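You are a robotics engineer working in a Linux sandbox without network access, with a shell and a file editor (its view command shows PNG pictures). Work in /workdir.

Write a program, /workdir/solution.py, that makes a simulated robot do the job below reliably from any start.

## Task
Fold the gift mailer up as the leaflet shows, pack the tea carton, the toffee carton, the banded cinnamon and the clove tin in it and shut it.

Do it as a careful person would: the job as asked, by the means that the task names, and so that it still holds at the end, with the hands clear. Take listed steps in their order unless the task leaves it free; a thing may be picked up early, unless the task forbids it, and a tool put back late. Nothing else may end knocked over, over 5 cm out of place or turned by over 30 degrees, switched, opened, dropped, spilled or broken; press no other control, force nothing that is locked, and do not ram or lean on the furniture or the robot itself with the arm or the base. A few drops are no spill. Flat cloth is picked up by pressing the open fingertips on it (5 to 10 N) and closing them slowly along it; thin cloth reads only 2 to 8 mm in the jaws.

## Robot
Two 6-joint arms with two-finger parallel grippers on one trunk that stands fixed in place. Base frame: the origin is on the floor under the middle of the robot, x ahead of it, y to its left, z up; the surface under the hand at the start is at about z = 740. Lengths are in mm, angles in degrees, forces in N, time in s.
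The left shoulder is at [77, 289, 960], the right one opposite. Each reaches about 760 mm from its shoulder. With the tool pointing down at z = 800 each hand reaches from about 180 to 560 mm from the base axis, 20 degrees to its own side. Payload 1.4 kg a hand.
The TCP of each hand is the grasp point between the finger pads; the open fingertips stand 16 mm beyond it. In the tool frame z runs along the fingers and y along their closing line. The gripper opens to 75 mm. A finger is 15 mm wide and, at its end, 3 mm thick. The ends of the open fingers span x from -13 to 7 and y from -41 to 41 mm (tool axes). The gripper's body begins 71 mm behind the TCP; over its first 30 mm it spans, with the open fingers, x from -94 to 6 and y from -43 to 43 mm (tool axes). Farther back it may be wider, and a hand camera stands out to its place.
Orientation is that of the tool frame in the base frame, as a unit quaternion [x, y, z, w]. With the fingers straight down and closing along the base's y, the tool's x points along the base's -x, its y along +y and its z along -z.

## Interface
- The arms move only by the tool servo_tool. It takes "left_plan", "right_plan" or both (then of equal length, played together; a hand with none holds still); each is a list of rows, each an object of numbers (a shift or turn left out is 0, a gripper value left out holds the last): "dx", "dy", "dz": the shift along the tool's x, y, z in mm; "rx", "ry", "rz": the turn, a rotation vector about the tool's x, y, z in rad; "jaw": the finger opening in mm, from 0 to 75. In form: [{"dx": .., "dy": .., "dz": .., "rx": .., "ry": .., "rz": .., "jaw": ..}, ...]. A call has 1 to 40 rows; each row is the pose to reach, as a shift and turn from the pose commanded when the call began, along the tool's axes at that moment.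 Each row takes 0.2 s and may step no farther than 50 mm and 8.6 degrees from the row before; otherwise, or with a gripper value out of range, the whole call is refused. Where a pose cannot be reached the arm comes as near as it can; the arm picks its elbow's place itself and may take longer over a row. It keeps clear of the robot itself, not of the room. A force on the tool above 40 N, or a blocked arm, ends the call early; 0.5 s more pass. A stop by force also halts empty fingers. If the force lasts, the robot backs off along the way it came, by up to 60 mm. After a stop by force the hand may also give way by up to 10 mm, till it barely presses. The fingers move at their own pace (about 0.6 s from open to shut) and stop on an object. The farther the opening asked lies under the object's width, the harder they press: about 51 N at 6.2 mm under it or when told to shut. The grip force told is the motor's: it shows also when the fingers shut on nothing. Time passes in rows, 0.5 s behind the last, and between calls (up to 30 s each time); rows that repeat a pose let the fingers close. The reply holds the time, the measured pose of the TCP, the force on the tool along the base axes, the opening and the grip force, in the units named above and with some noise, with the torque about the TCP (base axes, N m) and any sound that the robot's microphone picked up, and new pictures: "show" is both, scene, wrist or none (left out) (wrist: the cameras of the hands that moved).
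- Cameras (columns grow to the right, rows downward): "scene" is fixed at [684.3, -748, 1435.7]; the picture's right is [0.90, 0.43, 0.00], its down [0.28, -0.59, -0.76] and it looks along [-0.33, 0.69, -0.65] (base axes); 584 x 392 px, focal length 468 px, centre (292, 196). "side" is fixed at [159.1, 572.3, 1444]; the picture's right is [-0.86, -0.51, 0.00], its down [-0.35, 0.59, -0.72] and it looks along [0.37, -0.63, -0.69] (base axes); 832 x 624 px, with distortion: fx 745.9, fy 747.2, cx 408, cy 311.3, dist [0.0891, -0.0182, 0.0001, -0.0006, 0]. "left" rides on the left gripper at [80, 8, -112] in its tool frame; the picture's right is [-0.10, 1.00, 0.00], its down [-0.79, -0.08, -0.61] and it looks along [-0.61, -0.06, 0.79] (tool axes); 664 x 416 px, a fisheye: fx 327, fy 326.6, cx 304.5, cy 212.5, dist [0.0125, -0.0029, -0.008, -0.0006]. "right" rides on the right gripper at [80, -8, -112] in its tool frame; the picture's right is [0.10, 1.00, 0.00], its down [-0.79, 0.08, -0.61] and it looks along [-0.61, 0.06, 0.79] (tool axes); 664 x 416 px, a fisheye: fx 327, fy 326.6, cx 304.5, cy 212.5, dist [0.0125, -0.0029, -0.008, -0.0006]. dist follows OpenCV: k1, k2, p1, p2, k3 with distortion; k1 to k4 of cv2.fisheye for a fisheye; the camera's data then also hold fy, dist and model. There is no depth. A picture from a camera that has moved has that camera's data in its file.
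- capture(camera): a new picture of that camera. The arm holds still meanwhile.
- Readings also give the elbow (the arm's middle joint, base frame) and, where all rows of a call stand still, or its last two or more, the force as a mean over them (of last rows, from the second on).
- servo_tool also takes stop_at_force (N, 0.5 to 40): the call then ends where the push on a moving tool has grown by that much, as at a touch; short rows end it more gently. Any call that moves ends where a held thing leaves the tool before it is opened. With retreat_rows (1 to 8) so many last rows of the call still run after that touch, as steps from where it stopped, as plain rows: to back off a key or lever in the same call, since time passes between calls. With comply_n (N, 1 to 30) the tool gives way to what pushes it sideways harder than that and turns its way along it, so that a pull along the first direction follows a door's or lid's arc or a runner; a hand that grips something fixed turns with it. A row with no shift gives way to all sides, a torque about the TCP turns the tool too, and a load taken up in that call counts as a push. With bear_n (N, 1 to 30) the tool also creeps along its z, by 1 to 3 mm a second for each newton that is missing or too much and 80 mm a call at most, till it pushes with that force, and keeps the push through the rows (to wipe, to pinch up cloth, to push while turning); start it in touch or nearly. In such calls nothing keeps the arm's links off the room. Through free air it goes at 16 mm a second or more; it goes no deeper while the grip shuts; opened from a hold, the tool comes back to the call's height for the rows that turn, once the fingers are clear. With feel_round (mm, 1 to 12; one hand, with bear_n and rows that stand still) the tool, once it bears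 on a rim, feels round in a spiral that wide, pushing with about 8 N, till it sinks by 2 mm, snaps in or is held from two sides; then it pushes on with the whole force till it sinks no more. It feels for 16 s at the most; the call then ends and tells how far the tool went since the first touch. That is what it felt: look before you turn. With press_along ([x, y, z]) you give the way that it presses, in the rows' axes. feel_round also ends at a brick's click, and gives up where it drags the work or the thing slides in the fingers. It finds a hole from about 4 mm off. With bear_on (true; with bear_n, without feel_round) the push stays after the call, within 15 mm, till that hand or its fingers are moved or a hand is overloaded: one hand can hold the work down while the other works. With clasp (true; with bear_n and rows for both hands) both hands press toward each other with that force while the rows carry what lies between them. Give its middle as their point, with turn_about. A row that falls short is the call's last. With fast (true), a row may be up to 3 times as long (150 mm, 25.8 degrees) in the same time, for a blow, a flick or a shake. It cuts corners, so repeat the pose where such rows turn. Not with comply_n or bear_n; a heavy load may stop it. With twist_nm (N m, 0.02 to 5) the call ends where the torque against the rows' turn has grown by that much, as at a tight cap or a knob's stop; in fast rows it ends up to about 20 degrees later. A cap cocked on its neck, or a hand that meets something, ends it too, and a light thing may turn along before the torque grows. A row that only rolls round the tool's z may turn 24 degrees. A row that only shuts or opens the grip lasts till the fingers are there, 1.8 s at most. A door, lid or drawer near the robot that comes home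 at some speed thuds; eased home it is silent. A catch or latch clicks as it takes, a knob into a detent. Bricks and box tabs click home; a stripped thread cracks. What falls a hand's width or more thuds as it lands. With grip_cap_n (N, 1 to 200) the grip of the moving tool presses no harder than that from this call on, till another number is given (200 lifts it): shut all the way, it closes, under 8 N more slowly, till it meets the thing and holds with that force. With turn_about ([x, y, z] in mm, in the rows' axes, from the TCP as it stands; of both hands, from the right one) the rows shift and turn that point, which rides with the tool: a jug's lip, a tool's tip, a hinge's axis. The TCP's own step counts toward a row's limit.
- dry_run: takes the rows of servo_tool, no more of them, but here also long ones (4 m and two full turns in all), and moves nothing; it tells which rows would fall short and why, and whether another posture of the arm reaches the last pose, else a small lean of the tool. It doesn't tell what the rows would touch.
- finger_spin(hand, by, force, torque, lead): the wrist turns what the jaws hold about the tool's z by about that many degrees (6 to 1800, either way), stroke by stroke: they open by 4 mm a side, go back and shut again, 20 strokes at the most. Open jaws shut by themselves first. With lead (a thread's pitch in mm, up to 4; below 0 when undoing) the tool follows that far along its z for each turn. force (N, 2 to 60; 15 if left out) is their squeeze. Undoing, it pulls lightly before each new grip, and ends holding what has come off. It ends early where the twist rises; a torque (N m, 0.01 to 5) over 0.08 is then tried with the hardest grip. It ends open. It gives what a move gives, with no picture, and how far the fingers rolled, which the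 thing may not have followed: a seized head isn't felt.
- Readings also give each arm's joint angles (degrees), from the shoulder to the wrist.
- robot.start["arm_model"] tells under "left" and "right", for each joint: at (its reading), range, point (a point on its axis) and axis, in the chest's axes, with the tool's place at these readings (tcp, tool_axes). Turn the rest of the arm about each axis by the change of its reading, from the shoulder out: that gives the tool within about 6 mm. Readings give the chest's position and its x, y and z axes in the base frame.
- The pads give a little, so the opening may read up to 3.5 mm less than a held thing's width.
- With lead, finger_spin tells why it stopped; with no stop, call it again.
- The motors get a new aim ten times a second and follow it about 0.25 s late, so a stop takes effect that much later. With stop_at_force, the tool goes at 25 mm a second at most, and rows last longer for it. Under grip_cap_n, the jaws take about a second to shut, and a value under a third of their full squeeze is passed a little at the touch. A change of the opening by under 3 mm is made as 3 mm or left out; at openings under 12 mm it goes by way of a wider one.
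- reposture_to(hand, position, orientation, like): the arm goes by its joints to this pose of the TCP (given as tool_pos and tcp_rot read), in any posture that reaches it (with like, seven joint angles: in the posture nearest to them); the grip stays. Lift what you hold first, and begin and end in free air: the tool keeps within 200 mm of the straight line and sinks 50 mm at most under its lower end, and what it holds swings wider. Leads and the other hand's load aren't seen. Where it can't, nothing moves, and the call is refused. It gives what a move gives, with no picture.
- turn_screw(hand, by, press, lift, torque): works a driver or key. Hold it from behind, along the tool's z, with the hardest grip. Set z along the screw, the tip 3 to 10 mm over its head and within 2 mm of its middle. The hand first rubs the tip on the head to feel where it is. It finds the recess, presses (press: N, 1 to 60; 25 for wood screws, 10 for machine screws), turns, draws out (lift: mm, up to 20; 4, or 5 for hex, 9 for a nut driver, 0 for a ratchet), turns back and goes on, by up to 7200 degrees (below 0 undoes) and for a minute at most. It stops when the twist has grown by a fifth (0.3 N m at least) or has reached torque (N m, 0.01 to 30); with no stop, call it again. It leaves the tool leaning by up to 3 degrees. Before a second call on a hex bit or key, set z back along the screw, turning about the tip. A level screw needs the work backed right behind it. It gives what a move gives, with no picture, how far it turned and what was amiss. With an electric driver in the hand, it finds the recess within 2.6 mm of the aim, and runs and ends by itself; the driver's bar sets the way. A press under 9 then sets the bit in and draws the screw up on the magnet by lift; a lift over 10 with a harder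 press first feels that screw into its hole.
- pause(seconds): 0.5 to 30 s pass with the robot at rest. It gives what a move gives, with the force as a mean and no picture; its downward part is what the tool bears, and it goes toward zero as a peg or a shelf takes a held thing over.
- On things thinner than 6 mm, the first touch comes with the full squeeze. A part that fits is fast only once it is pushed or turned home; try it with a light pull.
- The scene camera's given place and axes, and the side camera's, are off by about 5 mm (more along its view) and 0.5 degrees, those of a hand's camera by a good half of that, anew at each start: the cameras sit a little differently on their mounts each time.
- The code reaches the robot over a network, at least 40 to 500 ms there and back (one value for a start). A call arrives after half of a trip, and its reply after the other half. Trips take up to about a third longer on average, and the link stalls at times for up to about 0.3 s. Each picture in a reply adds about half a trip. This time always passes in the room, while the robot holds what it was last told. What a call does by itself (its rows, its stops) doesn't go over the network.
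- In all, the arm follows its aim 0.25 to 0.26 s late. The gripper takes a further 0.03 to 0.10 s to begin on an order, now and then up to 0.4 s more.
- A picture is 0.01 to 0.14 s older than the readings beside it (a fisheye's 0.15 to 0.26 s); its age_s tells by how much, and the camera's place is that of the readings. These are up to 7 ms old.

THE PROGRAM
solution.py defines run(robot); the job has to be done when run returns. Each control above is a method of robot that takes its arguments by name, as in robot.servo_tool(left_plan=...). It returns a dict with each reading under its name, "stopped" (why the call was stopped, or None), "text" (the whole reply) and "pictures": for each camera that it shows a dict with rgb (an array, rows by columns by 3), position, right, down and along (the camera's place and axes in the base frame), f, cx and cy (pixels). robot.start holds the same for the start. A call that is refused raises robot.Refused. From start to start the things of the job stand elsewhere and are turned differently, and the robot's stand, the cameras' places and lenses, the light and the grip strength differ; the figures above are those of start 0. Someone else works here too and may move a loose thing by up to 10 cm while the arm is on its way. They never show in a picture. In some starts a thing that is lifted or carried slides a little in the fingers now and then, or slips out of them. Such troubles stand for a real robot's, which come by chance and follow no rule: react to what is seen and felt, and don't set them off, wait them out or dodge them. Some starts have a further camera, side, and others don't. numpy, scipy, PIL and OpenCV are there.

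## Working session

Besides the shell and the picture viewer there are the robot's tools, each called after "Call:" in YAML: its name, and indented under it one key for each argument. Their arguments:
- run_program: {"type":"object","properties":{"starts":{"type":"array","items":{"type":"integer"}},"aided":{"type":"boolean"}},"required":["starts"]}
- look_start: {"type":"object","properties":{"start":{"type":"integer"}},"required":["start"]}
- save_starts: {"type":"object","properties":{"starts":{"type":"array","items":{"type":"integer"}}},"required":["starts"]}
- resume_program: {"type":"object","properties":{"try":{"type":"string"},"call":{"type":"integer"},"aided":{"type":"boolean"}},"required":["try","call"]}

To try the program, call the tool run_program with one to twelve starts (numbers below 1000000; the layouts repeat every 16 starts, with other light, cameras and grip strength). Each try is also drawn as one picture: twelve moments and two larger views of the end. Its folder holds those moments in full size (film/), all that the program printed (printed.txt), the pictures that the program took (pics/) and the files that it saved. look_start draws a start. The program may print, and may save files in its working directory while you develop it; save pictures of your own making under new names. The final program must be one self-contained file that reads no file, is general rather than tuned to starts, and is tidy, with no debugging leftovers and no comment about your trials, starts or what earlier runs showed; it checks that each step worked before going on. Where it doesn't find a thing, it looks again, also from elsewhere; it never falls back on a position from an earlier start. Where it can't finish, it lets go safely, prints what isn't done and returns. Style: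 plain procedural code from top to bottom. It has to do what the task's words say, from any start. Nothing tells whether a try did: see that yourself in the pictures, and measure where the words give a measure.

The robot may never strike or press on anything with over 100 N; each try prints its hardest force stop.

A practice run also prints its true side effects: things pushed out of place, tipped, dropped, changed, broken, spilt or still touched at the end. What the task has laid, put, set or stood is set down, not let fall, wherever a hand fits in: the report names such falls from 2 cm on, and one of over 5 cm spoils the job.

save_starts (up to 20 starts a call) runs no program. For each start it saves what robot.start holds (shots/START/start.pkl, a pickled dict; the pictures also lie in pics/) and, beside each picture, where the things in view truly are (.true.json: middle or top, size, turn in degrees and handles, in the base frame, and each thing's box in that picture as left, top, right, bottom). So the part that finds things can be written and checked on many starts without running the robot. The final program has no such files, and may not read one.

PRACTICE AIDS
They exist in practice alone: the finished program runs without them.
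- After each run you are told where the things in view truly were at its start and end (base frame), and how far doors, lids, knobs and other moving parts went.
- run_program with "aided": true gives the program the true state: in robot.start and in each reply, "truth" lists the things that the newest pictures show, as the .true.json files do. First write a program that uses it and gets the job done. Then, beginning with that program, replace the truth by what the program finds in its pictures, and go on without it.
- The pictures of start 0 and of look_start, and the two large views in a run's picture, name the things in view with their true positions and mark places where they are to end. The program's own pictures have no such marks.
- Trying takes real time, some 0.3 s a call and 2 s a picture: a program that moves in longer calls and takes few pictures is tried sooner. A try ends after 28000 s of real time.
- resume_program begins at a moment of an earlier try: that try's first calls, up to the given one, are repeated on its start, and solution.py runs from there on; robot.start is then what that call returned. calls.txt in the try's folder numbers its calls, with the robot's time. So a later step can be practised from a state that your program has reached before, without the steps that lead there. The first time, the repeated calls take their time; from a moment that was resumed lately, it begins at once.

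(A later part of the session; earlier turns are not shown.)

Call:
run_program:
  starts: [16,17,19,21,22,23,24,25,26,29]
  aided: true

```text
start 16: the program ran to its end; ended at 417 s after 173 calls; force stops 0; side effects: none; picture: runs/081_start16/film.png
truly, at the start (base frame, mm): gift mailer middle [407.0, -79.0, 741.0], turned -86.0 degrees; tea carton middle [349.0, 224.0, 750.0], turned -67.0 degrees; gift mailer inside top [411.0, -79.0, 743.0], turned -86.0 degrees; toffee carton middle [481.0, 204.0, 749.0], turned -55.0 degrees; banded cinnamon middle [443.0, -408.0, 749.0], turned 21.0 degrees; clove tin middle [331.0, -341.0, 749.0], turned -28.0 degrees; gift mailer left front ear middle [312.0, 40.0, 741.0], turned to -0.0 degrees (shut 90.0, open 0.0); gift mailer left wall top middle [396.0, 90.0, 741.0], turned to 0.0 degrees (shut 90.0, open 0.0); gift mailer left inner wall middle [394.0, 124.0, 741.0], turned to 0.0 degrees (shut 90.0, open 0.0); gift mailer left outer wall middle [398.0, 55.0, 741.0], turned to -0.0 degrees (shut 90.0, open 0.0); gift mailer right front ear middle [329.0, -210.0, 741.0], turned to -0.0 degrees (shut 90.0, open 0.0); gift mailer left back ear middle [485.0, 51.0, 741.0], turned to 0.0 degrees (shut 90.0, open 0.0); gift mailer front wall middle [319.0, -85.0, 741.0], turned to 0.0 degrees (shut 90.0, open 0.0); gift mailer right outer wall middle [416.0, -214.0, 741.0], turned to -0.0 degrees (shut 90.0, open 0.0); gift mailer right wall top middle [418.0, -249.0, 741.0], turned to 0.0 degrees (shut 90.0, open 0.0); gift mailer right inner wall middle [420.0, -283.0, 741.0], turned to 0.0 degrees (shut 90.0, open 0.0)
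truly, at the end (base frame, mm): gift mailer middle [411.0, 2.0, 764.0], turned -87.0 degrees; tea carton middle [347.0, 382.0, 750.0], turned -1.0 degrees; gift mailer inside top [415.0, 2.0, 763.0], turned -87.0 degrees; toffee carton middle [472.0, 386.0, 749.0], turned 1.0 degrees; banded cinnamon middle [443.0, -408.0, 749.0], turned 21.0 degrees; clove tin middle [351.0, -484.0, 749.0], turned 49.0 degrees; gift mailer left front ear middle [358.0, 124.0, 816.0], turned to -13.0 degrees (shut 90.0, open 0.0); gift mailer right front ear middle [370.0, -125.0, 816.0], turned to -13.0 degrees (shut 90.0, open 0.0); gift mailer left inner wall middle [401.0, 206.0, 764.0], turned to -0.0 degrees (shut 90.0, open 0.0); gift mailer left wall top middle [403.0, 172.0, 764.0], turned to -0.0 degrees (shut 90.0, open 0.0); gift mailer left outer wall middle [404.0, 137.0, 764.0], turned to 0.1 degrees (shut 90.0, open 0.0); gift mailer right inner wall middle [421.0, -202.0, 764.0], turned to 0.0 degrees (shut 90.0, open 0.0); gift mailer right wall top middle [420.0, -168.0, 764.0], turned to -0.0 degrees (shut 90.0, open 0.0); gift mailer right outer wall middle [418.0, -133.0, 764.0], turned to 0.0 degrees (shut 90.0, open 0.0); gift mailer front wall middle [370.0, 0.0, 815.0], turned to 87.4 degrees (shut 90.0, open 0.0); gift mailer left back ear middle [487.0, 131.0, 742.0], turned to 0.3 degrees (shut 90.0, open 0.0)
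truly, parts that move: gift mailer left front ear turns from 90 (shut) to 0 (open) degrees: -0 at the start, -27.9 to -0 on the way, -13 at the end; gift mailer left wall top turns from 90 (shut) to 0 (open) degrees: 0 at the start, 0 to 0 on the way, -0 at the end; gift mailer left inner wall turns from 90 (shut) to 0 (open) degrees: 0 at the start, 0 to 0 on the way, -0 at the end; gift mailer left outer wall turns from 90 (shut) to 0 (open) degrees: -0 at the start, -0 to 1.8 on the way, 0.1 at the end; gift mailer right front ear turns from 90 (shut) to 0 (open) degrees: -0 at the start, -27.9 to 0.3 on the way, -13 at the end; gift mailer left back ear turns from 90 (shut) to 0 (open) degrees: 0 at the start, 0 to 0.3 on the way, 0.3 at the end; gift mailer front wall turns from 90 (shut) to 0 (open) degrees: 0 at the start, 0 to 147.1 on the way, 87.4 at the end; gift mailer right outer wall turns from 90 (shut) to 0 (open) degrees: -0 at the start, -0 to 0.6 on the way, 0 at the end
trouble: the right fingers missed the card
trouble: the mailer is not seen as it should be

start 17: the program ran to its end; ended at 494 s after 234 calls; force stops 0; side effects: none; picture: runs/081_start17/film.png
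truly, at the start (base frame, mm): gift mailer middle [431.0, -209.0, 741.0], turned -68.0 degrees; tea carton middle [558.0, 156.0, 750.0], turned 133.0 degrees; gift mailer inside top [435.0, -208.0, 743.0], turned -68.0 degrees; toffee carton middle [676.0, 64.0, 749.0], turned -121.0 degrees; banded cinnamon middle [613.0, -562.0, 749.0], turned -70.0 degrees; clove tin middle [661.0, -360.0, 749.0], turned 131.0 degrees; gift mailer front wall middle [350.0, -243.0, 741.0], turned to 0.0 degrees (shut 90.0, open 0.0); gift mailer right front ear middle [398.0, -358.0, 741.0], turned to -0.0 degrees (shut 90.0, open 0.0); gift mailer right outer wall middle [482.0, -334.0, 741.0], turned to -0.0 degrees (shut 90.0, open 0.0); gift mailer left front ear middle [303.0, -127.0, 741.0], turned to -0.0 degrees (shut 90.0, open 0.0); gift mailer right wall top middle [496.0, -366.0, 741.0], turned to 0.0 degrees (shut 90.0, open 0.0); gift mailer right inner wall middle [509.0, -398.0, 741.0], turned to 0.0 degrees (shut 90.0, open 0.0); gift mailer back wall middle [512.0, -176.0, 741.0], turned to -0.0 degrees (shut 90.0, open 0.0); gift mailer left outer wall middle [380.0, -85.0, 741.0], turned to -0.0 degrees (shut 90.0, open 0.0); gift mailer right back ear middle [559.0, -292.0, 741.0], turned to 0.0 degrees (shut 90.0, open 0.0); gift mailer left wall top middle [366.0, -52.0, 741.0], turned to 0.0 degrees (shut 90.0, open 0.0)
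truly, at the end (base frame, mm): gift mailer middle [437.0, 1.0, 742.0], turned -87.0 degrees; tea carton middle [506.0, 383.0, 750.0], turned -180.0 degrees; gift mailer inside top [441.0, 1.0, 743.0], turned -87.0 degrees; toffee carton middle [396.0, 385.0, 749.0], turned -180.0 degrees; banded cinnamon middle [467.0, -522.0, 749.0], turned -1.0 degrees; clove tin middle [661.0, -360.0, 749.0], turned 131.0 degrees; gift mailer left front ear middle [353.0, 121.0, 763.0], turned to 0.0 degrees (shut 90.0, open 0.0); gift mailer right front ear middle [366.0, -128.0, 763.0], turned to 0.0 degrees (shut 90.0, open 0.0); gift mailer left inner wall middle [426.0, 204.0, 742.0], turned to -0.0 degrees (shut 90.0, open 0.0); gift mailer right inner wall middle [448.0, -203.0, 742.0], turned to 0.0 degrees (shut 90.0, open 0.0); gift mailer left wall top middle [428.0, 170.0, 742.0], turned to 0.0 degrees (shut 90.0, open 0.0); gift mailer right wall top middle [446.0, -169.0, 742.0], turned to -0.0 degrees (shut 90.0, open 0.0); gift mailer left outer wall middle [430.0, 135.0, 742.0], turned to 0.0 degrees (shut 90.0, open 0.0); gift mailer right outer wall middle [444.0, -134.0, 742.0], turned to 0.0 degrees (shut 90.0, open 0.0); gift mailer left back ear middle [517.0, 130.0, 742.0], turned to 0.4 degrees (shut 90.0, open 0.0); gift mailer right back ear middle [530.0, -120.0, 742.0], turned to 0.5 degrees (shut 90.0, open 0.0)
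truly, parts that move: gift mailer front wall turns from 90 (shut) to 0 (open) degrees: 0 at the start, 0 to 79.8 on the way, 45.4 at the end; gift mailer right front ear turns from 90 (shut) to 0 (open) degrees: -0 at the start, -0 to -0 on the way, 0 at the end; gift mailer right outer wall turns from 90 (shut) to 0 (open) degrees: -0 at the start, -0 to 0.6 on the way, 0 at the end; gift mailer left front ear turns from 90 (shut) to 0 (open) degrees: -0 at the start, -0 to 0.1 on the way, 0 at the end; gift mailer right wall top turns from 90 (shut) to 0 (open) degrees: 0 at the start, -0.1 to 0 on the way, -0 at the end; gift mailer right inner wall turns from 90 (shut) to 0 (open) degrees: 0 at the start, 0 to 0.1 on the way, 0 at the end; gift mailer back wall turns from 90 (shut) to 0 (open) degrees: -0 at the start, -0.1 to 7.5 on the way, 0 at the end; gift mailer left outer wall turns from 90 (shut) to 0 (open) degrees: -0 at the start, -0 to 1 on the way, 0 at the end
trouble: the right fingers missed the card
trouble: the right fingers missed the card
trouble: the right fingers missed the card

start 19: the program ran to its end; ended at 278 s after 190 calls; force stops 1, the hardest at 40 N; side effects: none; picture: runs/081_start19/film.png
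truly, at the start (base frame, mm): gift mailer middle [444.0, -171.0, 741.0], turned -156.0 degrees; tea carton middle [413.0, 346.0, 750.0], turned 39.0 degrees; gift mailer inside top [445.0, -175.0, 743.0], turned -156.0 degrees; toffee carton middle [295.0, 170.0, 749.0], turned 19.0 degrees; banded cinnamon middle [297.0, -472.0, 749.0], turned 49.0 degrees; clove tin middle [294.0, -359.0, 749.0], turned 86.0 degrees; gift mailer right outer wall middle [321.0, -227.0, 741.0], turned to -0.0 degrees (shut 90.0, open 0.0); gift mailer right wall top middle [289.0, -241.0, 741.0], turned to 0.0 degrees (shut 90.0, open 0.0); gift mailer right inner wall middle [257.0, -255.0, 741.0], turned to 0.0 degrees (shut 90.0, open 0.0); gift mailer right back ear middle [365.0, -302.0, 741.0], turned to 0.0 degrees (shut 90.0, open 0.0); gift mailer right front ear middle [294.0, -143.0, 741.0], turned to -0.0 degrees (shut 90.0, open 0.0); gift mailer back wall middle [480.0, -252.0, 741.0], turned to -0.0 degrees (shut 90.0, open 0.0); gift mailer right lid wing middle [410.0, -378.0, 741.0], turned to 0.0 degrees (shut 90.0, open 0.0); gift mailer front wall middle [408.0, -91.0, 741.0], turned to 0.0 degrees (shut 90.0, open 0.0); gift mailer lid middle [515.0, -331.0, 741.0], turned to -0.0 degrees (shut 90.0, open 0.0); gift mailer left front ear middle [523.0, -41.0, 741.0], turned to -0.0 degrees (shut 90.0, open 0.0)
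truly, at the end (base frame, mm): gift mailer middle [414.0, 7.0, 741.0], turned -156.0 degrees; tea carton middle [442.0, 386.0, 750.0], turned 1.0 degrees; gift mailer inside top [416.0, 3.0, 743.0], turned -156.0 degrees; toffee carton middle [344.0, 441.0, 749.0], turned 0.0 degrees; banded cinnamon middle [297.0, -472.0, 749.0], turned 49.0 degrees; clove tin middle [294.0, -359.0, 749.0], turned 86.0 degrees; gift mailer right back ear middle [336.0, -123.0, 742.0], turned to 0.3 degrees (shut 90.0, open 0.0); gift mailer right lid wing middle [381.0, -200.0, 742.0], turned to 0.1 degrees (shut 90.0, open 0.0); gift mailer right inner wall middle [228.0, -76.0, 742.0], turned to -0.0 degrees (shut 90.0, open 0.0); gift mailer right wall top middle [259.0, -62.0, 742.0], turned to -0.0 degrees (shut 90.0, open 0.0); gift mailer right outer wall middle [291.0, -48.0, 742.0], turned to 0.0 degrees (shut 90.0, open 0.0); gift mailer front wall middle [379.0, 87.0, 742.0], turned to 0.1 degrees (shut 90.0, open 0.0); gift mailer right front ear middle [265.0, 35.0, 742.0], turned to 0.0 degrees (shut 90.0, open 0.0); gift mailer lid middle [486.0, -152.0, 742.0], turned to 0.0 degrees (shut 90.0, open 0.0); gift mailer back wall middle [450.0, -74.0, 741.0], turned to -0.0 degrees (shut 90.0, open 0.0); gift mailer left front ear middle [493.0, 137.0, 742.0], turned to 0.0 degrees (shut 90.0, open 0.0)
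truly, parts that move: gift mailer right outer wall turns from 90 (shut) to 0 (open) degrees: -0 at the start, -0 to -0 on the way, 0 at the end; gift mailer right wall top turns from 90 (shut) to 0 (open) degrees: 0 at the start, 0 to 0 on the way, -0 at the end; gift mailer right inner wall turns from 90 (shut) to 0 (open) degrees: 0 at the start, 0 to 0 on the way, -0 at the end; gift mailer right back ear turns from 90 (shut) to 0 (open) degrees: 0 at the start, 0 to 0.3 on the way, 0.3 at the end; gift mailer right front ear turns from 90 (shut) to 0 (open) degrees: -0 at the start, -0 to -0 on the way, 0 at the end; gift mailer back wall turns from 90 (shut) to 0 (open) degrees: -0 at the start, -0 to -0 on the way, -0 at the end; gift mailer right lid wing turns from 90 (shut) to 0 (open) degrees: 0 at the start, 0 to 0.1 on the way, 0.1 at the end; gift mailer front wall turns from 90 (shut) to 0 (open) degrees: 0 at the start, 0 to 0.1 on the way, 0.1 at the end
trouble: no edge of the blank can be pushed
trouble: no edge of the blank can be pushed
trouble: no edge of the blank can be pushed
trouble: no edge of the blank can be pushed
trouble: no edge of the blank can be pushed
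trouble: no edge of the blank can be pushed
trouble: no edge of the blank can be pushed
trouble: no edge of the blank can be pushed
trouble: no edge of the blank can be pushed
trouble: no edge of the blank can be pushed
trouble: no edge of the blank can be pushed

start 21: the program ran to its end; ended at 512 s after 213 calls; force stops 0; side effects: none; picture: runs/081_start21/film.png
truly, at the start (base frame, mm): gift mailer middle [356.0, -14.0, 741.0], turned -59.0 degrees; tea carton middle [345.0, 368.0, 750.0], turned -62.0 degrees; gift mailer inside top [359.0, -12.0, 743.0], turned -59.0 degrees; toffee carton middle [510.0, 261.0, 749.0], turned 28.0 degrees; banded cinnamon middle [490.0, -255.0, 749.0], turned 65.0 degrees; clove tin middle [661.0, -160.0, 749.0], turned -55.0 degrees; gift mailer front wall middle [281.0, -59.0, 741.0], turned to 0.0 degrees (shut 90.0, open 0.0); gift mailer right front ear middle [345.0, -166.0, 741.0], turned to -0.0 degrees (shut 90.0, open 0.0); gift mailer right outer wall middle [425.0, -130.0, 741.0], turned to -0.0 degrees (shut 90.0, open 0.0); gift mailer left wall top middle [269.0, 132.0, 741.0], turned to 0.0 degrees (shut 90.0, open 0.0); gift mailer left outer wall middle [287.0, 102.0, 741.0], turned to -0.0 degrees (shut 90.0, open 0.0); gift mailer left inner wall middle [252.0, 161.0, 741.0], turned to 0.0 degrees (shut 90.0, open 0.0); gift mailer left back ear middle [367.0, 137.0, 741.0], turned to 0.0 degrees (shut 90.0, open 0.0); gift mailer right wall top middle [443.0, -160.0, 741.0], turned to 0.0 degrees (shut 90.0, open 0.0); gift mailer back wall middle [432.0, 31.0, 741.0], turned to -0.0 degrees (shut 90.0, open 0.0); gift mailer right inner wall middle [460.0, -190.0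, 741.0], turned to 0.0 degrees (shut 90.0, open 0.0)
truly, at the end (base frame, mm): gift mailer middle [417.0, 6.0, 761.0], turned -87.0 degrees; tea carton middle [348.0, 381.0, 750.0], turned 1.0 degrees; gift mailer inside top [422.0, 6.0, 761.0], turned -87.0 degrees; toffee carton middle [500.0, 382.0, 749.0], turned 1.0 degrees; banded cinnamon middle [480.0, -387.0, 749.0], turned -1.0 degrees; clove tin middle [365.0, -386.0, 749.0], turned -66.0 degrees; gift mailer left front ear middle [355.0, 121.0, 814.0], turned to -41.3 degrees (shut 90.0, open 0.0); gift mailer right front ear middle [368.0, -116.0, 814.0], turned to -41.3 degrees (shut 90.0, open 0.0); gift mailer left inner wall middle [407.0, 210.0, 761.0], turned to 0.0 degrees (shut 90.0, open 0.0); gift mailer left wall top middle [408.0, 175.0, 761.0], turned to 0.0 degrees (shut 90.0, open 0.0); gift mailer left outer wall middle [410.0, 141.0, 761.0], turned to 0.1 degrees (shut 90.0, open 0.0); gift mailer right inner wall middle [428.0, -198.0, 761.0], turned to 0.0 degrees (shut 90.0, open 0.0); gift mailer right wall top middle [426.0, -164.0, 761.0], turned to -0.0 degrees (shut 90.0, open 0.0); gift mailer front wall middle [377.0, 4.0, 808.0], turned to 95.1 degrees (shut 90.0, open 0.0); gift mailer right outer wall middle [424.0, -129.0, 761.0], turned to 0.1 degrees (shut 90.0, open 0.0); gift mailer left back ear middle [494.0, 135.0, 742.0], turned to 0.2 degrees (shut 90.0, open 0.0)
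truly, parts that move: gift mailer front wall turns from 90 (shut) to 0 (open) degrees: 0 at the start, 0 to 159.9 on the way, 95.1 at the end; gift mailer right front ear turns from 90 (shut) to 0 (open) degrees: -0 at the start, -74.4 to -0 on the way, -41.3 at the end; gift mailer right outer wall turns from 90 (shut) to 0 (open) degrees: -0 at the start, -0 to 0.5 on the way, 0.1 at the end; gift mailer left wall top turns from 90 (shut) to 0 (open) degrees: 0 at the start, 0 to 0 on the way, 0 at the end; gift mailer left outer wall turns from 90 (shut) to 0 (open) degrees: -0 at the start, -0 to 2.1 on the way, 0.1 at the end; gift mailer left inner wall turns from 90 (shut) to 0 (open) degrees: 0 at the start, 0 to 0 on the way, 0 at the end; gift mailer left back ear turns from 90 (shut) to 0 (open) degrees: 0 at the start, 0 to 0.2 on the way, 0.2 at the end; gift mailer right wall top turns from 90 (shut) to 0 (open) degrees: 0 at the start, -0.1 to 0 on the way, -0 at the end
trouble: the right fingers missed the card
trouble: the mailer is not seen as it should be

start 22: the program ran to its end; ended at 403 s after 219 calls; force stops 0; side effects: none; picture: runs/081_start22/film.png
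truly, at the start (base frame, mm): gift mailer middle [573.0, -241.0, 741.0], turned 106.0 degrees; tea carton middle [610.0, 124.0, 750.0], turned 88.0 degrees; gift mailer inside top [569.0, -242.0, 743.0], turned 106.0 degrees; toffee carton middle [339.0, 155.0, 749.0], turned -32.0 degrees; banded cinnamon middle [322.0, -471.0, 749.0], turned 111.0 degrees; clove tin middle [409.0, -537.0, 749.0], turned 78.0 degrees; gift mailer tuck flap middle [325.0, -310.0, 741.0], turned to -0.0 degrees (shut 90.0, open 0.0); gift mailer lid middle [405.0, -288.0, 741.0], turned to -0.0 degrees (shut 90.0, open 0.0); gift mailer right lid wing middle [374.0, -177.0, 741.0], turned to 0.0 degrees (shut 90.0, open 0.0); gift mailer left lid wing middle [435.0, -399.0, 741.0], turned to 0.0 degrees (shut 90.0, open 0.0); gift mailer back wall middle [488.0, -265.0, 741.0], turned to -0.0 degrees (shut 90.0, open 0.0); gift mailer right back ear middle [456.0, -144.0, 741.0], turned to 0.0 degrees (shut 90.0, open 0.0); gift mailer left back ear middle [523.0, -385.0, 741.0], turned to 0.0 degrees (shut 90.0, open 0.0); gift mailer right inner wall middle [518.0, -44.0, 741.0], turned to 0.0 degrees (shut 90.0, open 0.0); gift mailer right wall top middle [527.0, -78.0, 741.0], turned to 0.0 degrees (shut 90.0, open 0.0); gift mailer right outer wall middle [537.0, -111.0, 741.0], turned to -0.0 degrees (shut 90.0, open 0.0)
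truly, at the end (base frame, mm): gift mailer middle [459.0, 3.0, 742.0], turned 142.0 degrees; tea carton middle [512.0, 383.0, 750.0], turned 180.0 degrees; gift mailer inside top [457.0, -1.0, 743.0], turned 142.0 degrees; toffee carton middle [351.0, 383.0, 749.0], turned 0.0 degrees; banded cinnamon middle [352.0, -635.0, 749.0], turned 179.0 degrees; clove tin middle [409.0, -537.0, 749.0], turned 78.0 degrees; gift mailer tuck flap middle [302.0, -201.0, 742.0], turned to 0.0 degrees (shut 90.0, open 0.0); gift mailer right inner wall middle [298.0, 128.0, 742.0], turned to 0.1 degrees (shut 90.0, open 0.0); gift mailer lid middle [352.0, -135.0, 742.0], turned to -0.0 degrees (shut 90.0, open 0.0); gift mailer right wall top middle [325.0, 107.0, 742.0], turned to -0.1 degrees (shut 90.0, open 0.0); gift mailer right lid wing middle [261.0, -65.0, 742.0], turned to 0.3 degrees (shut 90.0, open 0.0); gift mailer right outer wall middle [353.0, 85.0, 742.0], turned to 0.0 degrees (shut 90.0, open 0.0); gift mailer right front ear middle [414.0, 148.0, 742.0], turned to 0.2 degrees (shut 90.0, open 0.0); gift mailer left lid wing middle [443.0, -206.0, 742.0], turned to 0.5 degrees (shut 90.0, open 0.0); gift mailer back wall middle [405.0, -67.0, 742.0], turned to 0.0 degrees (shut 90.0, open 0.0); gift mailer right back ear middle [307.0, 11.0, 742.0], turned to 0.4 degrees (shut 90.0, open 0.0)
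truly, parts that move: gift mailer tuck flap turns from 90 (shut) to 0 (open) degrees: -0 at the start, -0 to -0 on the way, 0 at the end; gift mailer lid turns from 90 (shut) to 0 (open) degrees: -0 at the start, -0 to -0 on the way, -0 at the end; gift mailer right lid wing turns from 90 (shut) to 0 (open) degrees: 0 at the start, 0 to 0.3 on the way, 0.3 at the end; gift mailer left lid wing turns from 90 (shut) to 0 (open) degrees: 0 at the start, 0 to 0.5 on the way, 0.5 at the end; gift mailer back wall turns from 90 (shut) to 0 (open) degrees: -0 at the start, -0 to -0 on the way, 0 at the end; gift mailer right back ear turns from 90 (shut) to 0 (open) degrees: 0 at the start, 0 to 0.4 on the way, 0.4 at the end; gift mailer left back ear turns from 90 (shut) to 0 (open) degrees: 0 at the start, 0 to 0.5 on the way, 0.5 at the end; gift mailer right inner wall turns from 90 (shut) to 0 (open) degrees: 0 at the start, 0 to 0.1 on the way, 0.1 at the end
trouble: no edge of the blank can be pushed
trouble: no edge of the blank can be pushed
trouble: no edge of the blank can be pushed
trouble: no edge of the blank can be pushed
trouble: no edge of the blank can be pushed
trouble: no edge of the blank can be pushed
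trouble: no edge of the blank can be pushed
trouble: no edge of the blank can be pushed
trouble: no edge of the blank can be pushed
trouble: no edge of the blank can be pushed

start 23: the program ran to its end; ended at 468 s after 185 calls; force stops 0; side effects: none; picture: runs/081_start23/film.png
truly, at the start (base frame, mm): gift mailer middle [339.0, 65.0, 741.0], turned -71.0 degrees; tea carton middle [547.0, 317.0, 750.0], turned -1.0 degrees; gift mailer inside top [343.0, 67.0, 743.0], turned -71.0 degrees; toffee carton middle [419.0, 434.0, 749.0], turned -57.0 degrees; banded cinnamon middle [393.0, -352.0, 749.0], turned -138.0 degrees; clove tin middle [589.0, -178.0, 749.0], turned 63.0 degrees; gift mailer right front ear middle [297.0, -81.0, 741.0], turned to -0.0 degrees (shut 90.0, open 0.0); gift mailer right outer wall middle [383.0, -62.0, 741.0], turned to -0.0 degrees (shut 90.0, open 0.0); gift mailer right wall top middle [394.0, -95.0, 741.0], turned to 0.0 degrees (shut 90.0, open 0.0); gift mailer right inner wall middle [405.0, -128.0, 741.0], turned to 0.0 degrees (shut 90.0, open 0.0); gift mailer left wall top middle [284.0, 226.0, 741.0], turned to 0.0 degrees (shut 90.0, open 0.0); gift mailer left outer wall middle [295.0, 193.0, 741.0], turned to -0.0 degrees (shut 90.0, open 0.0); gift mailer left back ear middle [381.0, 212.0, 741.0], turned to 0.0 degrees (shut 90.0, open 0.0); gift mailer left inner wall middle [273.0, 259.0, 741.0], turned to 0.0 degrees (shut 90.0, open 0.0); gift mailer front wall middle [256.0, 37.0, 741.0], turned to 0.0 degrees (shut 90.0, open 0.0); gift mailer right back ear middle [461.0, -25.0, 741.0], turned to 0.0 degrees (shut 90.0, open 0.0)
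truly, at the end (base frame, mm): gift mailer middle [412.0, 3.0, 763.0], turned -87.0 degrees; tea carton middle [457.0, 542.0, 750.0], turned -1.0 degrees; gift mailer inside top [417.0, 3.0, 763.0], turned -87.0 degrees; toffee carton middle [419.0, 434.0, 749.0], turned -57.0 degrees; banded cinnamon middle [379.0, -386.0, 749.0], turned 179.0 degrees; clove tin middle [512.0, -386.0, 749.0], turned 57.0 degrees; gift mailer left front ear middle [358.0, 124.0, 814.0], turned to -13.0 degrees (shut 90.0, open 0.0); gift mailer right front ear middle [371.0, -124.0, 814.0], turned to -13.0 degrees (shut 90.0, open 0.0); gift mailer left inner wall middle [401.0, 207.0, 763.0], turned to 0.0 degrees (shut 90.0, open 0.0); gift mailer left wall top middle [403.0, 173.0, 763.0], turned to -0.0 degrees (shut 90.0, open 0.0); gift mailer left outer wall middle [405.0, 138.0, 763.0], turned to 0.0 degrees (shut 90.0, open 0.0); gift mailer right inner wall middle [424.0, -201.0, 763.0], turned to 0.0 degrees (shut 90.0, open 0.0); gift mailer right wall top middle [422.0, -167.0, 763.0], turned to -0.1 degrees (shut 90.0, open 0.0); gift mailer right outer wall middle [420.0, -132.0, 763.0], turned to 0.1 degrees (shut 90.0, open 0.0); gift mailer front wall middle [370.0, 1.0, 813.0], turned to 87.5 degrees (shut 90.0, open 0.0); gift mailer left back ear middle [488.0, 132.0, 742.0], turned to 0.2 degrees (shut 90.0, open 0.0)
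truly, parts that move: gift mailer right front ear turns from 90 (shut) to 0 (open) degrees: -0 at the start, -27.9 to -0 on the way, -13 at the end; gift mailer right outer wall turns from 90 (shut) to 0 (open) degrees: -0 at the start, -0 to 0.6 on the way, 0.1 at the end; gift mailer right wall top turns from 90 (shut) to 0 (open) degrees: 0 at the start, -0.1 to 0 on the way, -0.1 at the end; gift mailer right inner wall turns from 90 (shut) to 0 (open) degrees: 0 at the start, 0 to 0.1 on the way, 0 at the end; gift mailer left wall top turns from 90 (shut) to 0 (open) degrees: 0 at the start, 0 to 0 on the way, -0 at the end; gift mailer left outer wall turns from 90 (shut) to 0 (open) degrees: -0 at the start, -0 to 2 on the way, 0 at the end; gift mailer left back ear turns from 90 (shut) to 0 (open) degrees: 0 at the start, 0 to 0.2 on the way, 0.2 at the end; gift mailer left inner wall turns from 90 (shut) to 0 (open) degrees: 0 at the start, 0 to 0 on the way, 0 at the end
trouble: the right fingers missed the card
trouble: the mailer is not seen as it should be

start 24: the program ran to its end; ended at 362 s after 202 calls; force stops 0; side effects: none; picture: runs/081_start24/film.png
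truly, at the start (base frame, mm): gift mailer middle [328.0, -11.0, 741.0], turned -110.0 degrees; tea carton middle [238.0, 322.0, 750.0], turned 132.0 degrees; gift mailer inside top [331.0, -12.0, 743.0], turned -110.0 degrees; toffee carton middle [463.0, 426.0, 749.0], turned 165.0 degrees; banded cinnamon middle [317.0, -309.0, 749.0], turned 25.0 degrees; clove tin middle [328.0, -389.0, 749.0], turned -161.0 degrees; gift mailer left front ear middle [289.0, 136.0, 741.0], turned to -0.0 degrees (shut 90.0, open 0.0); gift mailer left outer wall middle [374.0, 116.0, 741.0], turned to -0.0 degrees (shut 90.0, open 0.0); gift mailer left wall top middle [385.0, 149.0, 741.0], turned to 0.0 degrees (shut 90.0, open 0.0); gift mailer left inner wall middle [397.0, 181.0, 741.0], turned to 0.0 degrees (shut 90.0, open 0.0); gift mailer right outer wall middle [282.0, -138.0, 741.0], turned to -0.0 degrees (shut 90.0, open 0.0); gift mailer right wall top middle [270.0, -171.0, 741.0], turned to 0.0 degrees (shut 90.0, open 0.0); gift mailer right back ear middle [367.0, -158.0, 741.0], turned to 0.0 degrees (shut 90.0, open 0.0); gift mailer right inner wall middle [258.0, -203.0, 741.0], turned to 0.0 degrees (shut 90.0, open 0.0); gift mailer front wall middle [245.0, 19.0, 741.0], turned to 0.0 degrees (shut 90.0, open 0.0); gift mailer left back ear middle [452.0, 77.0, 741.0], turned to 0.0 degrees (shut 90.0, open 0.0)
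truly, at the end (base frame, mm): gift mailer middle [329.0, 0.0, 741.0], turned -79.0 degrees; tea carton middle [360.0, 476.0, 750.0], turned 180.0 degrees; gift mailer inside top [333.0, 1.0, 743.0], turned -79.0 degrees; toffee carton middle [463.0, 426.0, 749.0], turned 165.0 degrees; banded cinnamon middle [445.0, -383.0, 749.0], turned -1.0 degrees; clove tin middle [328.0, -389.0, 749.0], turned -161.0 degrees; gift mailer left inner wall middle [289.0, 200.0, 742.0], turned to 0.1 degrees (shut 90.0, open 0.0); gift mailer left wall top middle [296.0, 167.0, 742.0], turned to -0.1 degrees (shut 90.0, open 0.0); gift mailer right front ear middle [269.0, -140.0, 742.0], turned to 0.1 degrees (shut 90.0, open 0.0); gift mailer left outer wall middle [303.0, 132.0, 742.0], turned to 0.0 degrees (shut 90.0, open 0.0); gift mailer right wall top middle [363.0, -167.0, 742.0], turned to 0.0 degrees (shut 90.0, open 0.0); gift mailer right inner wall middle [370.0, -200.0, 742.0], turned to -0.0 degrees (shut 90.0, open 0.0); gift mailer right outer wall middle [356.0, -132.0, 742.0], turned to 0.0 degrees (shut 90.0, open 0.0); gift mailer left front ear middle [220.0, 105.0, 742.0], turned to 0.0 degrees (shut 90.0, open 0.0); gift mailer left back ear middle [390.0, 140.0, 742.0], turned to 0.4 degrees (shut 90.0, open 0.0); gift mailer right back ear middle [439.0, -105.0, 742.0], turned to 0.2 degrees (shut 90.0, open 0.0)
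truly, parts that move: gift mailer left front ear turns from 90 (shut) to 0 (open) degrees: -0 at the start, -0 to -0 on the way, 0 at the end; gift mailer left outer wall turns from 90 (shut) to 0 (open) degrees: -0 at the start, -0 to 0.1 on the way, 0 at the end; gift mailer left wall top turns from 90 (shut) to 0 (open) degrees: 0 at the start, -0.1 to 0 on the way, -0.1 at the end; gift mailer left inner wall turns from 90 (shut) to 0 (open) degrees: 0 at the start, 0 to 0.1 on the way, 0.1 at the end; gift mailer right outer wall turns from 90 (shut) to 0 (open) degrees: -0 at the start, -0 to 0.1 on the way, 0 at the end; gift mailer right wall top turns from 90 (shut) to 0 (open) degrees: 0 at the start, 0 to 0 on the way, 0 at the end; gift mailer right back ear turns from 90 (shut) to 0 (open) degrees: 0 at the start, 0 to 0.2 on the way, 0.2 at the end; gift mailer right inner wall turns from 90 (shut) to 0 (open) degrees: 0 at the start, 0 to 0 on the way, -0 at the end
trouble: no edge of the blank can be pushed
trouble: no edge of the blank can be pushed
trouble: no edge of the blank can be pushed
trouble: no edge of the blank can be pushed
trouble: no edge of the blank can be pushed
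trouble: no edge of the blank can be pushed
trouble: no edge of the blank can be pushed
trouble: no edge of the blank can be pushed
trouble: no edge of the blank can be pushed
trouble: no edge of the blank can be pushed

start 25: the program ran to its end; ended at 413 s after 207 calls; force stops 0; side effects: none; picture: runs/081_start25/film.png
truly, at the start (base frame, mm): gift mailer middle [247.0, -82.0, 741.0], turned -94.0 degrees; tea carton middle [313.0, 345.0, 750.0], turned 81.0 degrees; gift mailer inside top [251.0, -82.0, 743.0], turned -94.0 degrees; toffee carton middle [308.0, 219.0, 749.0], turned 25.0 degrees; banded cinnamon middle [482.0, -303.0, 749.0], turned -121.0 degrees; clove tin middle [382.0, -392.0, 749.0], turned -144.0 degrees; gift mailer left outer wall middle [257.0, 53.0, 741.0], turned to -0.0 degrees (shut 90.0, open 0.0); gift mailer left wall top middle [259.0, 88.0, 741.0], turned to 0.0 degrees (shut 90.0, open 0.0); gift mailer right back ear middle [324.0, -213.0, 741.0], turned to 0.0 degrees (shut 90.0, open 0.0); gift mailer left inner wall middle [262.0, 122.0, 741.0], turned to 0.0 degrees (shut 90.0, open 0.0); gift mailer left back ear middle [342.0, 36.0, 741.0], turned to 0.0 degrees (shut 90.0, open 0.0); gift mailer right lid wing middle [412.0, -210.0, 741.0], turned to 0.0 degrees (shut 90.0, open 0.0); gift mailer left front ear middle [170.0, 49.0, 741.0], turned to -0.0 degrees (shut 90.0, open 0.0); gift mailer right outer wall middle [237.0, -216.0, 741.0], turned to -0.0 degrees (shut 90.0, open 0.0); gift mailer right wall top middle [234.0, -251.0, 741.0], turned to 0.0 degrees (shut 90.0, open 0.0); gift mailer back wall middle [335.0, -88.0, 741.0], turned to -0.0 degrees (shut 90.0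, open 0.0)
truly, at the end (base frame, mm): gift mailer middle [300.0, -8.0, 741.0], turned -87.0 degrees; tea carton middle [350.0, 483.0, 750.0], turned 0.0 degrees; gift mailer inside top [304.0, -8.0, 743.0], turned -87.0 degrees; toffee carton middle [422.0, 387.0, 749.0], turned 0.0 degrees; banded cinnamon middle [492.0, -378.0, 749.0], turned 179.0 degrees; clove tin middle [382.0, -392.0, 749.0], turned -144.0 degrees; gift mailer left inner wall middle [288.0, 196.0, 742.0], turned to 0.0 degrees (shut 90.0, open 0.0); gift mailer right wall top middle [309.0, -178.0, 742.0], turned to -0.0 degrees (shut 90.0, open 0.0); gift mailer right inner wall middle [311.0, -212.0, 742.0], turned to -0.0 degrees (shut 90.0, open 0.0); gift mailer left wall top middle [290.0, 161.0, 742.0], turned to -0.0 degrees (shut 90.0, open 0.0); gift mailer right outer wall middle [307.0, -143.0, 742.0], turned to 0.0 degrees (shut 90.0, open 0.0); gift mailer left outer wall middle [292.0, 126.0, 742.0], turned to 0.0 degrees (shut 90.0, open 0.0); gift mailer right front ear middle [220.0, -138.0, 742.0], turned to 0.2 degrees (shut 90.0, open 0.0); gift mailer left front ear middle [206.0, 112.0, 742.0], turned to 0.1 degrees (shut 90.0, open 0.0); gift mailer left back ear middle [379.0, 121.0, 742.0], turned to 0.3 degrees (shut 90.0, open 0.0); gift mailer right back ear middle [393.0, -128.0, 742.0], turned to 0.3 degrees (shut 90.0, open 0.0)
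truly, parts that move: gift mailer left outer wall turns from 90 (shut) to 0 (open) degrees: -0 at the start, -0 to 0.2 on the way, 0 at the end; gift mailer left wall top turns from 90 (shut) to 0 (open) degrees: 0 at the start, -0.1 to 0 on the way, -0 at the end; gift mailer right back ear turns from 90 (shut) to 0 (open) degrees: 0 at the start, 0 to 0.3 on the way, 0.3 at the end; gift mailer left inner wall turns from 90 (shut) to 0 (open) degrees: 0 at the start, 0 to 0.1 on the way, 0 at the end; gift mailer left back ear turns from 90 (shut) to 0 (open) degrees: 0 at the start, 0 to 0.4 on the way, 0.3 at the end; gift mailer right lid wing turns from 90 (shut) to 0 (open) degrees: 0 at the start, 0 to 0.2 on the way, 0.2 at the end; gift mailer left front ear turns from 90 (shut) to 0 (open) degrees: -0 at the start, -0 to 0.1 on the way, 0.1 at the end; gift mailer right outer wall turns from 90 (shut) to 0 (open) degrees: -0 at the start, -0 to -0 on the way, 0 at the end
trouble: no edge of the blank can be pushed
trouble: no edge of the blank can be pushed
trouble: no edge of the blank can be pushed
trouble: no edge of the blank can be pushed
trouble: no edge of the blank can be pushed
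trouble: no edge of the blank can be pushed
trouble: no edge of the blank can be pushed
trouble: no edge of the blank can be pushed
trouble: no edge of the blank can be pushed

start 26: the program ran to its end; ended at 336 s after 209 calls; force stops 0; side effects: none; picture: runs/081_start26/film.png
truly, at the start (base frame, mm): gift mailer middle [492.0, -68.0, 741.0], turned 83.0 degrees; tea carton middle [439.0, 275.0, 750.0], turned -55.0 degrees; gift mailer inside top [489.0, -68.0, 743.0], turned 83.0 degrees; toffee carton middle [566.0, 339.0, 749.0], turned 73.0 degrees; banded cinnamon middle [360.0, -338.0, 749.0], turned 104.0 degrees; clove tin middle [532.0, -465.0, 749.0], turned -7.0 degrees; gift mailer left lid wing middle [304.0, -160.0, 741.0], turned to 0.0 degrees (shut 90.0, open 0.0); gift mailer left back ear middle [391.0, -181.0, 741.0], turned to 0.0 degrees (shut 90.0, open 0.0); gift mailer lid middle [319.0, -46.0, 741.0], turned to -0.0 degrees (shut 90.0, open 0.0); gift mailer tuck flap middle [237.0, -36.0, 741.0], turned to -0.0 degrees (shut 90.0, open 0.0); gift mailer back wall middle [405.0, -57.0, 741.0], turned to -0.0 degrees (shut 90.0, open 0.0); gift mailer left outer wall middle [475.0, -202.0, 741.0], turned to -0.0 degrees (shut 90.0, open 0.0); gift mailer left wall top middle [471.0, -237.0, 741.0], turned to 0.0 degrees (shut 90.0, open 0.0); gift mailer left inner wall middle [467.0, -271.0, 741.0], turned to 0.0 degrees (shut 90.0, open 0.0); gift mailer right lid wing middle [334.0, 68.0, 741.0], turned to 0.0 degrees (shut 90.0, open 0.0); gift mailer right back ear middle [422.0, 67.0, 741.0], turned to 0.0 degrees (shut 90.0, open 0.0)
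truly, at the end (base frame, mm): gift mailer middle [465.0, -41.0, 742.0], turned 35.0 degrees; tea carton middle [432.0, 380.0, 750.0], turned 0.0 degrees; gift mailer inside top [462.0, -38.0, 743.0], turned 35.0 degrees; toffee carton middle [491.0, 479.0, 749.0], turned 0.0 degrees; banded cinnamon middle [370.0, -386.0, 749.0], turned 179.0 degrees; clove tin middle [532.0, -465.0, 749.0], turned -7.0 degrees; gift mailer tuck flap middle [319.0, 171.0, 742.0], turned to -0.0 degrees (shut 90.0, open 0.0); gift mailer left inner wall middle [296.0, -157.0, 742.0], turned to 0.0 degrees (shut 90.0, open 0.0); gift mailer left wall top middle [325.0, -138.0, 742.0], turned to -0.0 degrees (shut 90.0, open 0.0); gift mailer left outer wall middle [353.0, -118.0, 742.0], turned to 0.0 degrees (shut 90.0, open 0.0); gift mailer lid middle [366.0, 102.0, 742.0], turned to -0.0 degrees (shut 90.0, open 0.0); gift mailer left front ear middle [411.0, -184.0, 742.0], turned to 0.1 degrees (shut 90.0, open 0.0); gift mailer left back ear middle [312.0, -41.0, 742.0], turned to 0.3 degrees (shut 90.0, open 0.0); gift mailer left lid wing middle [270.0, 37.0, 742.0], turned to 0.2 degrees (shut 90.0, open 0.0); gift mailer right lid wing middle [460.0, 168.0, 742.0], turned to 0.1 degrees (shut 90.0, open 0.0); gift mailer back wall middle [415.0, 31.0, 742.0], turned to 0.0 degrees (shut 90.0, open 0.0)
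truly, parts that move: gift mailer left lid wing turns from 90 (shut) to 0 (open) degrees: 0 at the start, 0 to 0.2 on the way, 0.2 at the end; gift mailer left back ear turns from 90 (shut) to 0 (open) degrees: 0 at the start, 0 to 0.3 on the way, 0.3 at the end; gift mailer lid turns from 90 (shut) to 0 (open) degrees: -0 at the start, -0 to -0 on the way, -0 at the end; gift mailer tuck flap turns from 90 (shut) to 0 (open) degrees: -0 at the start, -0 to -0 on the way, -0 at the end; gift mailer back wall turns from 90 (shut) to 0 (open) degrees: -0 at the start, -0 to -0 on the way, 0 at the end; gift mailer left outer wall turns from 90 (shut) to 0 (open) degrees: -0 at the start, -0 to -0 on the way, 0 at the end; gift mailer left wall top turns from 90 (shut) to 0 (open) degrees: 0 at the start, -0.1 to 0 on the way, -0 at the end; gift mailer left inner wall turns from 90 (shut) to 0 (open) degrees: 0 at the start, 0 to 0.1 on the way, 0 at the end
trouble: no edge of the blank can be pushed
trouble: no edge of the blank can be pushed
trouble: no edge of the blank can be pushed
trouble: no edge of the blank can be pushed
trouble: no edge of the blank can be pushed
trouble: no edge of the blank can be pushed
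trouble: no edge of the blank can be pushed
trouble: no edge of the blank can be pushed
trouble: no edge of the blank can be pushed

start 29: the program ran to its end; ended at 173 s after 113 calls; force stops 0; side effects: none; picture: runs/081_start29/film.png
truly, at the start (base frame, mm): gift mailer middle [307.0, -25.0, 741.0], turned -60.0 degrees; tea carton middle [235.0, 311.0, 750.0], turned -104.0 degrees; gift mailer inside top [310.0, -23.0, 743.0], turned -60.0 degrees; toffee carton middle [422.0, 292.0, 749.0], turned -119.0 degrees; banded cinnamon middle [360.0, -445.0, 749.0], turned 122.0 degrees; clove tin middle [253.0, -290.0, 749.0], turned -156.0 degrees; gift mailer left back ear middle [318.0, 127.0, 741.0], turned to 0.0 degrees (shut 90.0, open 0.0); gift mailer right front ear middle [296.0, -176.0, 741.0], turned to -0.0 degrees (shut 90.0, open 0.0); gift mailer right wall top middle [393.0, -171.0, 741.0], turned to 0.0 degrees (shut 90.0, open 0.0); gift mailer right inner wall middle [410.0, -201.0, 741.0], turned to 0.0 degrees (shut 90.0, open 0.0); gift mailer right outer wall middle [375.0, -141.0, 741.0], turned to -0.0 degrees (shut 90.0, open 0.0); gift mailer back wall middle [383.0, 20.0, 741.0], turned to -0.0 degrees (shut 90.0, open 0.0); gift mailer left outer wall middle [238.0, 91.0, 741.0], turned to -0.0 degrees (shut 90.0, open 0.0); gift mailer left lid wing middle [399.0, 163.0, 741.0], turned to 0.0 degrees (shut 90.0, open 0.0); gift mailer left wall top middle [221.0, 122.0, 741.0], turned to 0.0 degrees (shut 90.0, open 0.0); gift mailer lid middle [457.0, 64.0, 741.0], turned to -0.0 degrees (shut 90.0, open 0.0)
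truly, at the end (base frame, mm): gift mailer middle [307.0, -25.0, 741.0], turned -60.0 degrees; tea carton middle [235.0, 311.0, 750.0], turned -104.0 degrees; gift mailer inside top [310.0, -23.0, 743.0], turned -60.0 degrees; toffee carton middle [422.0, 292.0, 749.0], turned -119.0 degrees; banded cinnamon middle [360.0, -445.0, 749.0], turned 122.0 degrees; clove tin middle [253.0, -290.0, 749.0], turned -156.0 degrees; gift mailer right front ear middle [296.0, -176.0, 741.0], turned to -0.0 degrees (shut 90.0, open 0.0); gift mailer right inner wall middle [410.0, -201.0, 741.0], turned to 0.0 degrees (shut 90.0, open 0.0); gift mailer right wall top middle [393.0, -171.0, 741.0], turned to 0.0 degrees (shut 90.0, open 0.0); gift mailer left lid wing middle [399.0, 163.0, 741.0], turned to 0.0 degrees (shut 90.0, open 0.0); gift mailer right outer wall middle [375.0, -141.0, 741.0], turned to -0.0 degrees (shut 90.0, open 0.0); gift mailer left back ear middle [318.0, 127.0, 741.0], turned to 0.0 degrees (shut 90.0, open 0.0); gift mailer left inner wall middle [203.0, 151.0, 741.0], turned to 0.0 degrees (shut 90.0, open 0.0); gift mailer left wall top middle [221.0, 122.0, 741.0], turned to 0.0 degrees (shut 90.0, open 0.0); gift mailer left outer wall middle [238.0, 91.0, 741.0], turned to -0.0 degrees (shut 90.0, open 0.0); gift mailer front wall middle [231.0, -69.0, 741.0], turned to 0.0 degrees (shut 90.0, open 0.0)
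truly, parts that move: gift mailer left back ear turns from 90 (shut) to 0 (open) degrees: 0 at the start, 0 to 0 on the way, 0 at the end; gift mailer right front ear turns from 90 (shut) to 0 (open) degrees: -0 at the start, -0 to -0 on the way, -0 at the end; gift mailer right wall top turns from 90 (shut) to 0 (open) degrees: 0 at the start, 0 to 0 on the way, 0 at the end; gift mailer right inner wall turns from 90 (shut) to 0 (open) degrees: 0 at the start, 0 to 0 on the way, 0 at the end; gift mailer right outer wall turns from 90 (shut) to 0 (open) degrees: -0 at the start, -0 to -0 on the way, -0 at the end; gift mailer back wall turns from 90 (shut) to 0 (open) degrees: -0 at the start, -0 to -0 on the way, -0 at the end; gift mailer left outer wall turns from 90 (shut) to 0 (open) degrees: -0 at the start, -0 to -0 on the way, -0 at the end; gift mailer left lid wing turns from 90 (shut) to 0 (open) degrees: 0 at the start, 0 to 0 on the way, 0 at the end
trouble: a move ended early (out of reach)
trouble: a move ended early (out of reach)
trouble: a move ended early (out of reach)
trouble: a move ended early (out of reach)
trouble: a move ended early (out of reach)
trouble: a move ended early (out of reach)
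```

```bash
cd /workdir; cat > sm.sh <<'E'
#!/bin/bash
# summary of a run: last saved step, troubles
for d in /workdir/runs/$1; do echo "== $(basename $d): $(grep SAVED $d/log.txt | tail -1 | cut -d' ' -f2-6) | $(tail -2 $d/log.txt | grep -o 'DONE\|TROUBLE.*')"; grep -n 'RECOVER\|NOT DONE\|missed\|^!!' $d/log.txt | cut -c1-${2:-150}; grep -A8 Traceback $d/printed.txt | tail -3; done
E
chmod +x sm.sh; ./sm.sh '081*'
```

```text
== 081_start16: raise_front_edge call 86 t 183.2 | TROUBLE the mailer is not seen as it should be
27:RECOVER the right fingers missed the card
29:NOT DONE {'front': 87, 'back': 22}
55:RECOVER the mailer is not seen as it should be
== 081_start17: raise_front_edge call 121 t 252.2 | TROUBLE could not fold: front, back
35:RECOVER the right fingers missed the card
37:NOT DONE {'front': 87, 'back': 22}
44:RECOVER the right fingers missed the card
46:NOT DONE {'front': 87, 'back': 22}
57:RECOVER the right fingers missed the card
59:NOT DONE {'front': 87, 'back': 22}
== 081_start19: clear_table call 34 t 57.1 | TROUBLE the blank could not be laid straight
11:!! servo_tool stopped in row 7 (right hand): the force on the tool passed its limit at 40 N (the readings are from after the stop); the commanded p
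16:RECOVER no edge of the blank can be pushed
18:RECOVER no edge of the blank can be pushed
20:RECOVER no edge of the blank can be pushed
22:RECOVER no edge of the blank can be pushed
24:RECOVER no edge of the blank can be pushed
26:RECOVER no edge of the blank can be pushed
28:RECOVER no edge of the blank can be pushed
30:RECOVER no edge of the blank can be pushed
32:RECOVER no edge of the blank can be pushed
34:RECOVER no edge of the blank can be pushed
36:RECOVER no edge of the blank can be pushed
== 081_start21: raise_front_edge call 126 t 274.7 | TROUBLE the mailer is not seen as it should be
37:RECOVER the right fingers missed the card
39:NOT DONE {'front': 87, 'back': 22}
59:RECOVER the mailer is not seen as it should be
== 081_start22: clear_table call 61 t 129.8 | TROUBLE the blank could not be laid straight
8:missed l [ 118.9 -443.7   14.2] F [-1.1  1.6 -3.4] w 0.0 [573 -241 -164]
22:RECOVER no edge of the blank can be pushed
24:RECOVER no edge of the blank can be pushed
26:RECOVER no edge of the blank can be pushed
28:RECOVER no edge of the blank can be pushed
30:RECOVER no edge of the blank can be pushed
32:RECOVER no edge of the blank can be pushed
34:RECOVER no edge of the blank can be pushed
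36:RECOVER no edge of the blank can be pushed
38:RECOVER no edge of the blank can be pushed
40:RECOVER no edge of the blank can be pushed
== 081_start23: raise_front_edge call 98 t 225.0 | TROUBLE the mailer is not seen as it should be
31:RECOVER the right fingers missed the card
33:NOT DONE {'front': 87, 'back': 22}
51:RECOVER the mailer is not seen as it should be
== 081_start24: clear_table call 43 t 86.8 | TROUBLE the blank could not be laid straight
6:missed l [-210.9  288.3   21.8] F [-0.1 -0.9 -4.2] w 0.0 [328 -11 -20]
21:RECOVER no edge of the blank can be pushed
23:RECOVER no edge of the blank can be pushed
25:RECOVER no edge of the blank can be pushed
27:RECOVER no edge of the blank can be pushed
29:RECOVER no edge of the blank can be pushed
31:RECOVER no edge of the blank can be pushed
33:RECOVER no edge of the blank can be pushed
35:RECOVER no edge of the blank can be pushed
37:RECOVER no edge of the blank can be pushed
39:RECOVER no edge of the blank can be pushed
== 081_start25: clear_table call 46 t 105.5 | TROUBLE the blank could not be laid straight
23:RECOVER no edge of the blank can be pushed
25:RECOVER no edge of the blank can be pushed
27:RECOVER no edge of the blank can be pushed
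29:RECOVER no edge of the blank can be pushed
31:RECOVER no edge of the blank can be pushed
33:RECOVER no edge of the blank can be pushed
35:RECOVER no edge of the blank can be pushed
37:RECOVER no edge of the blank can be pushed
39:RECOVER no edge of the blank can be pushed
== 081_start26: clear_table call 46 t 89.2 | TROUBLE the blank could not be laid straight
25:RECOVER no edge of the blank can be pushed
27:RECOVER no edge of the blank can be pushed
29:RECOVER no edge of the blank can be pushed
31:RECOVER no edge of the blank can be pushed
33:RECOVER no edge of the blank can be pushed
35:RECOVER no edge of the blank can be pushed
37:RECOVER no edge of the blank can be pushed
39:RECOVER no edge of the blank can be pushed
41:RECOVER no edge of the blank can be pushed
== 081_start29:  | TROUBLE the tea carton could not be set ready
6:!! servo_tool None left hand out of reach, approached as far as the arm can: row 1 (row 1: the arm would meet the robot's body; short by 5.0 mm and 
7:RECOVER a move ended early (out of reach)
9:!! servo_tool None left hand out of reach, approached as far as the arm can: row 1 (row 1: the arm would meet the robot's body; short by 7.0 mm and 
10:RECOVER a move ended early (out of reach)
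12:!! servo_tool None left hand out of reach, approached as far as the arm can: row 1 (row 1: the arm would meet the robot's body; short by 7.0 mm and
13:RECOVER a move ended early (out of reach)
15:!! servo_tool None left hand out of reach, approached as far as the arm can: row 1 (row 1: the arm would meet the robot's body; short by 7.0 mm and
16:RECOVER a move ended early (out of reach)
18:!! servo_tool None left hand out of reach, approached as far as the arm can: row 1 (row 1: the arm would meet the robot's body; short by 4.0 mm and
19:RECOVER a move ended early (out of reach)
21:!! servo_tool None left hand out of reach, approached as far as the arm can: row 1 (row 1: the arm would meet the robot's body; short by 6.0 mm and
22:RECOVER a move ended early (out of reach)
```

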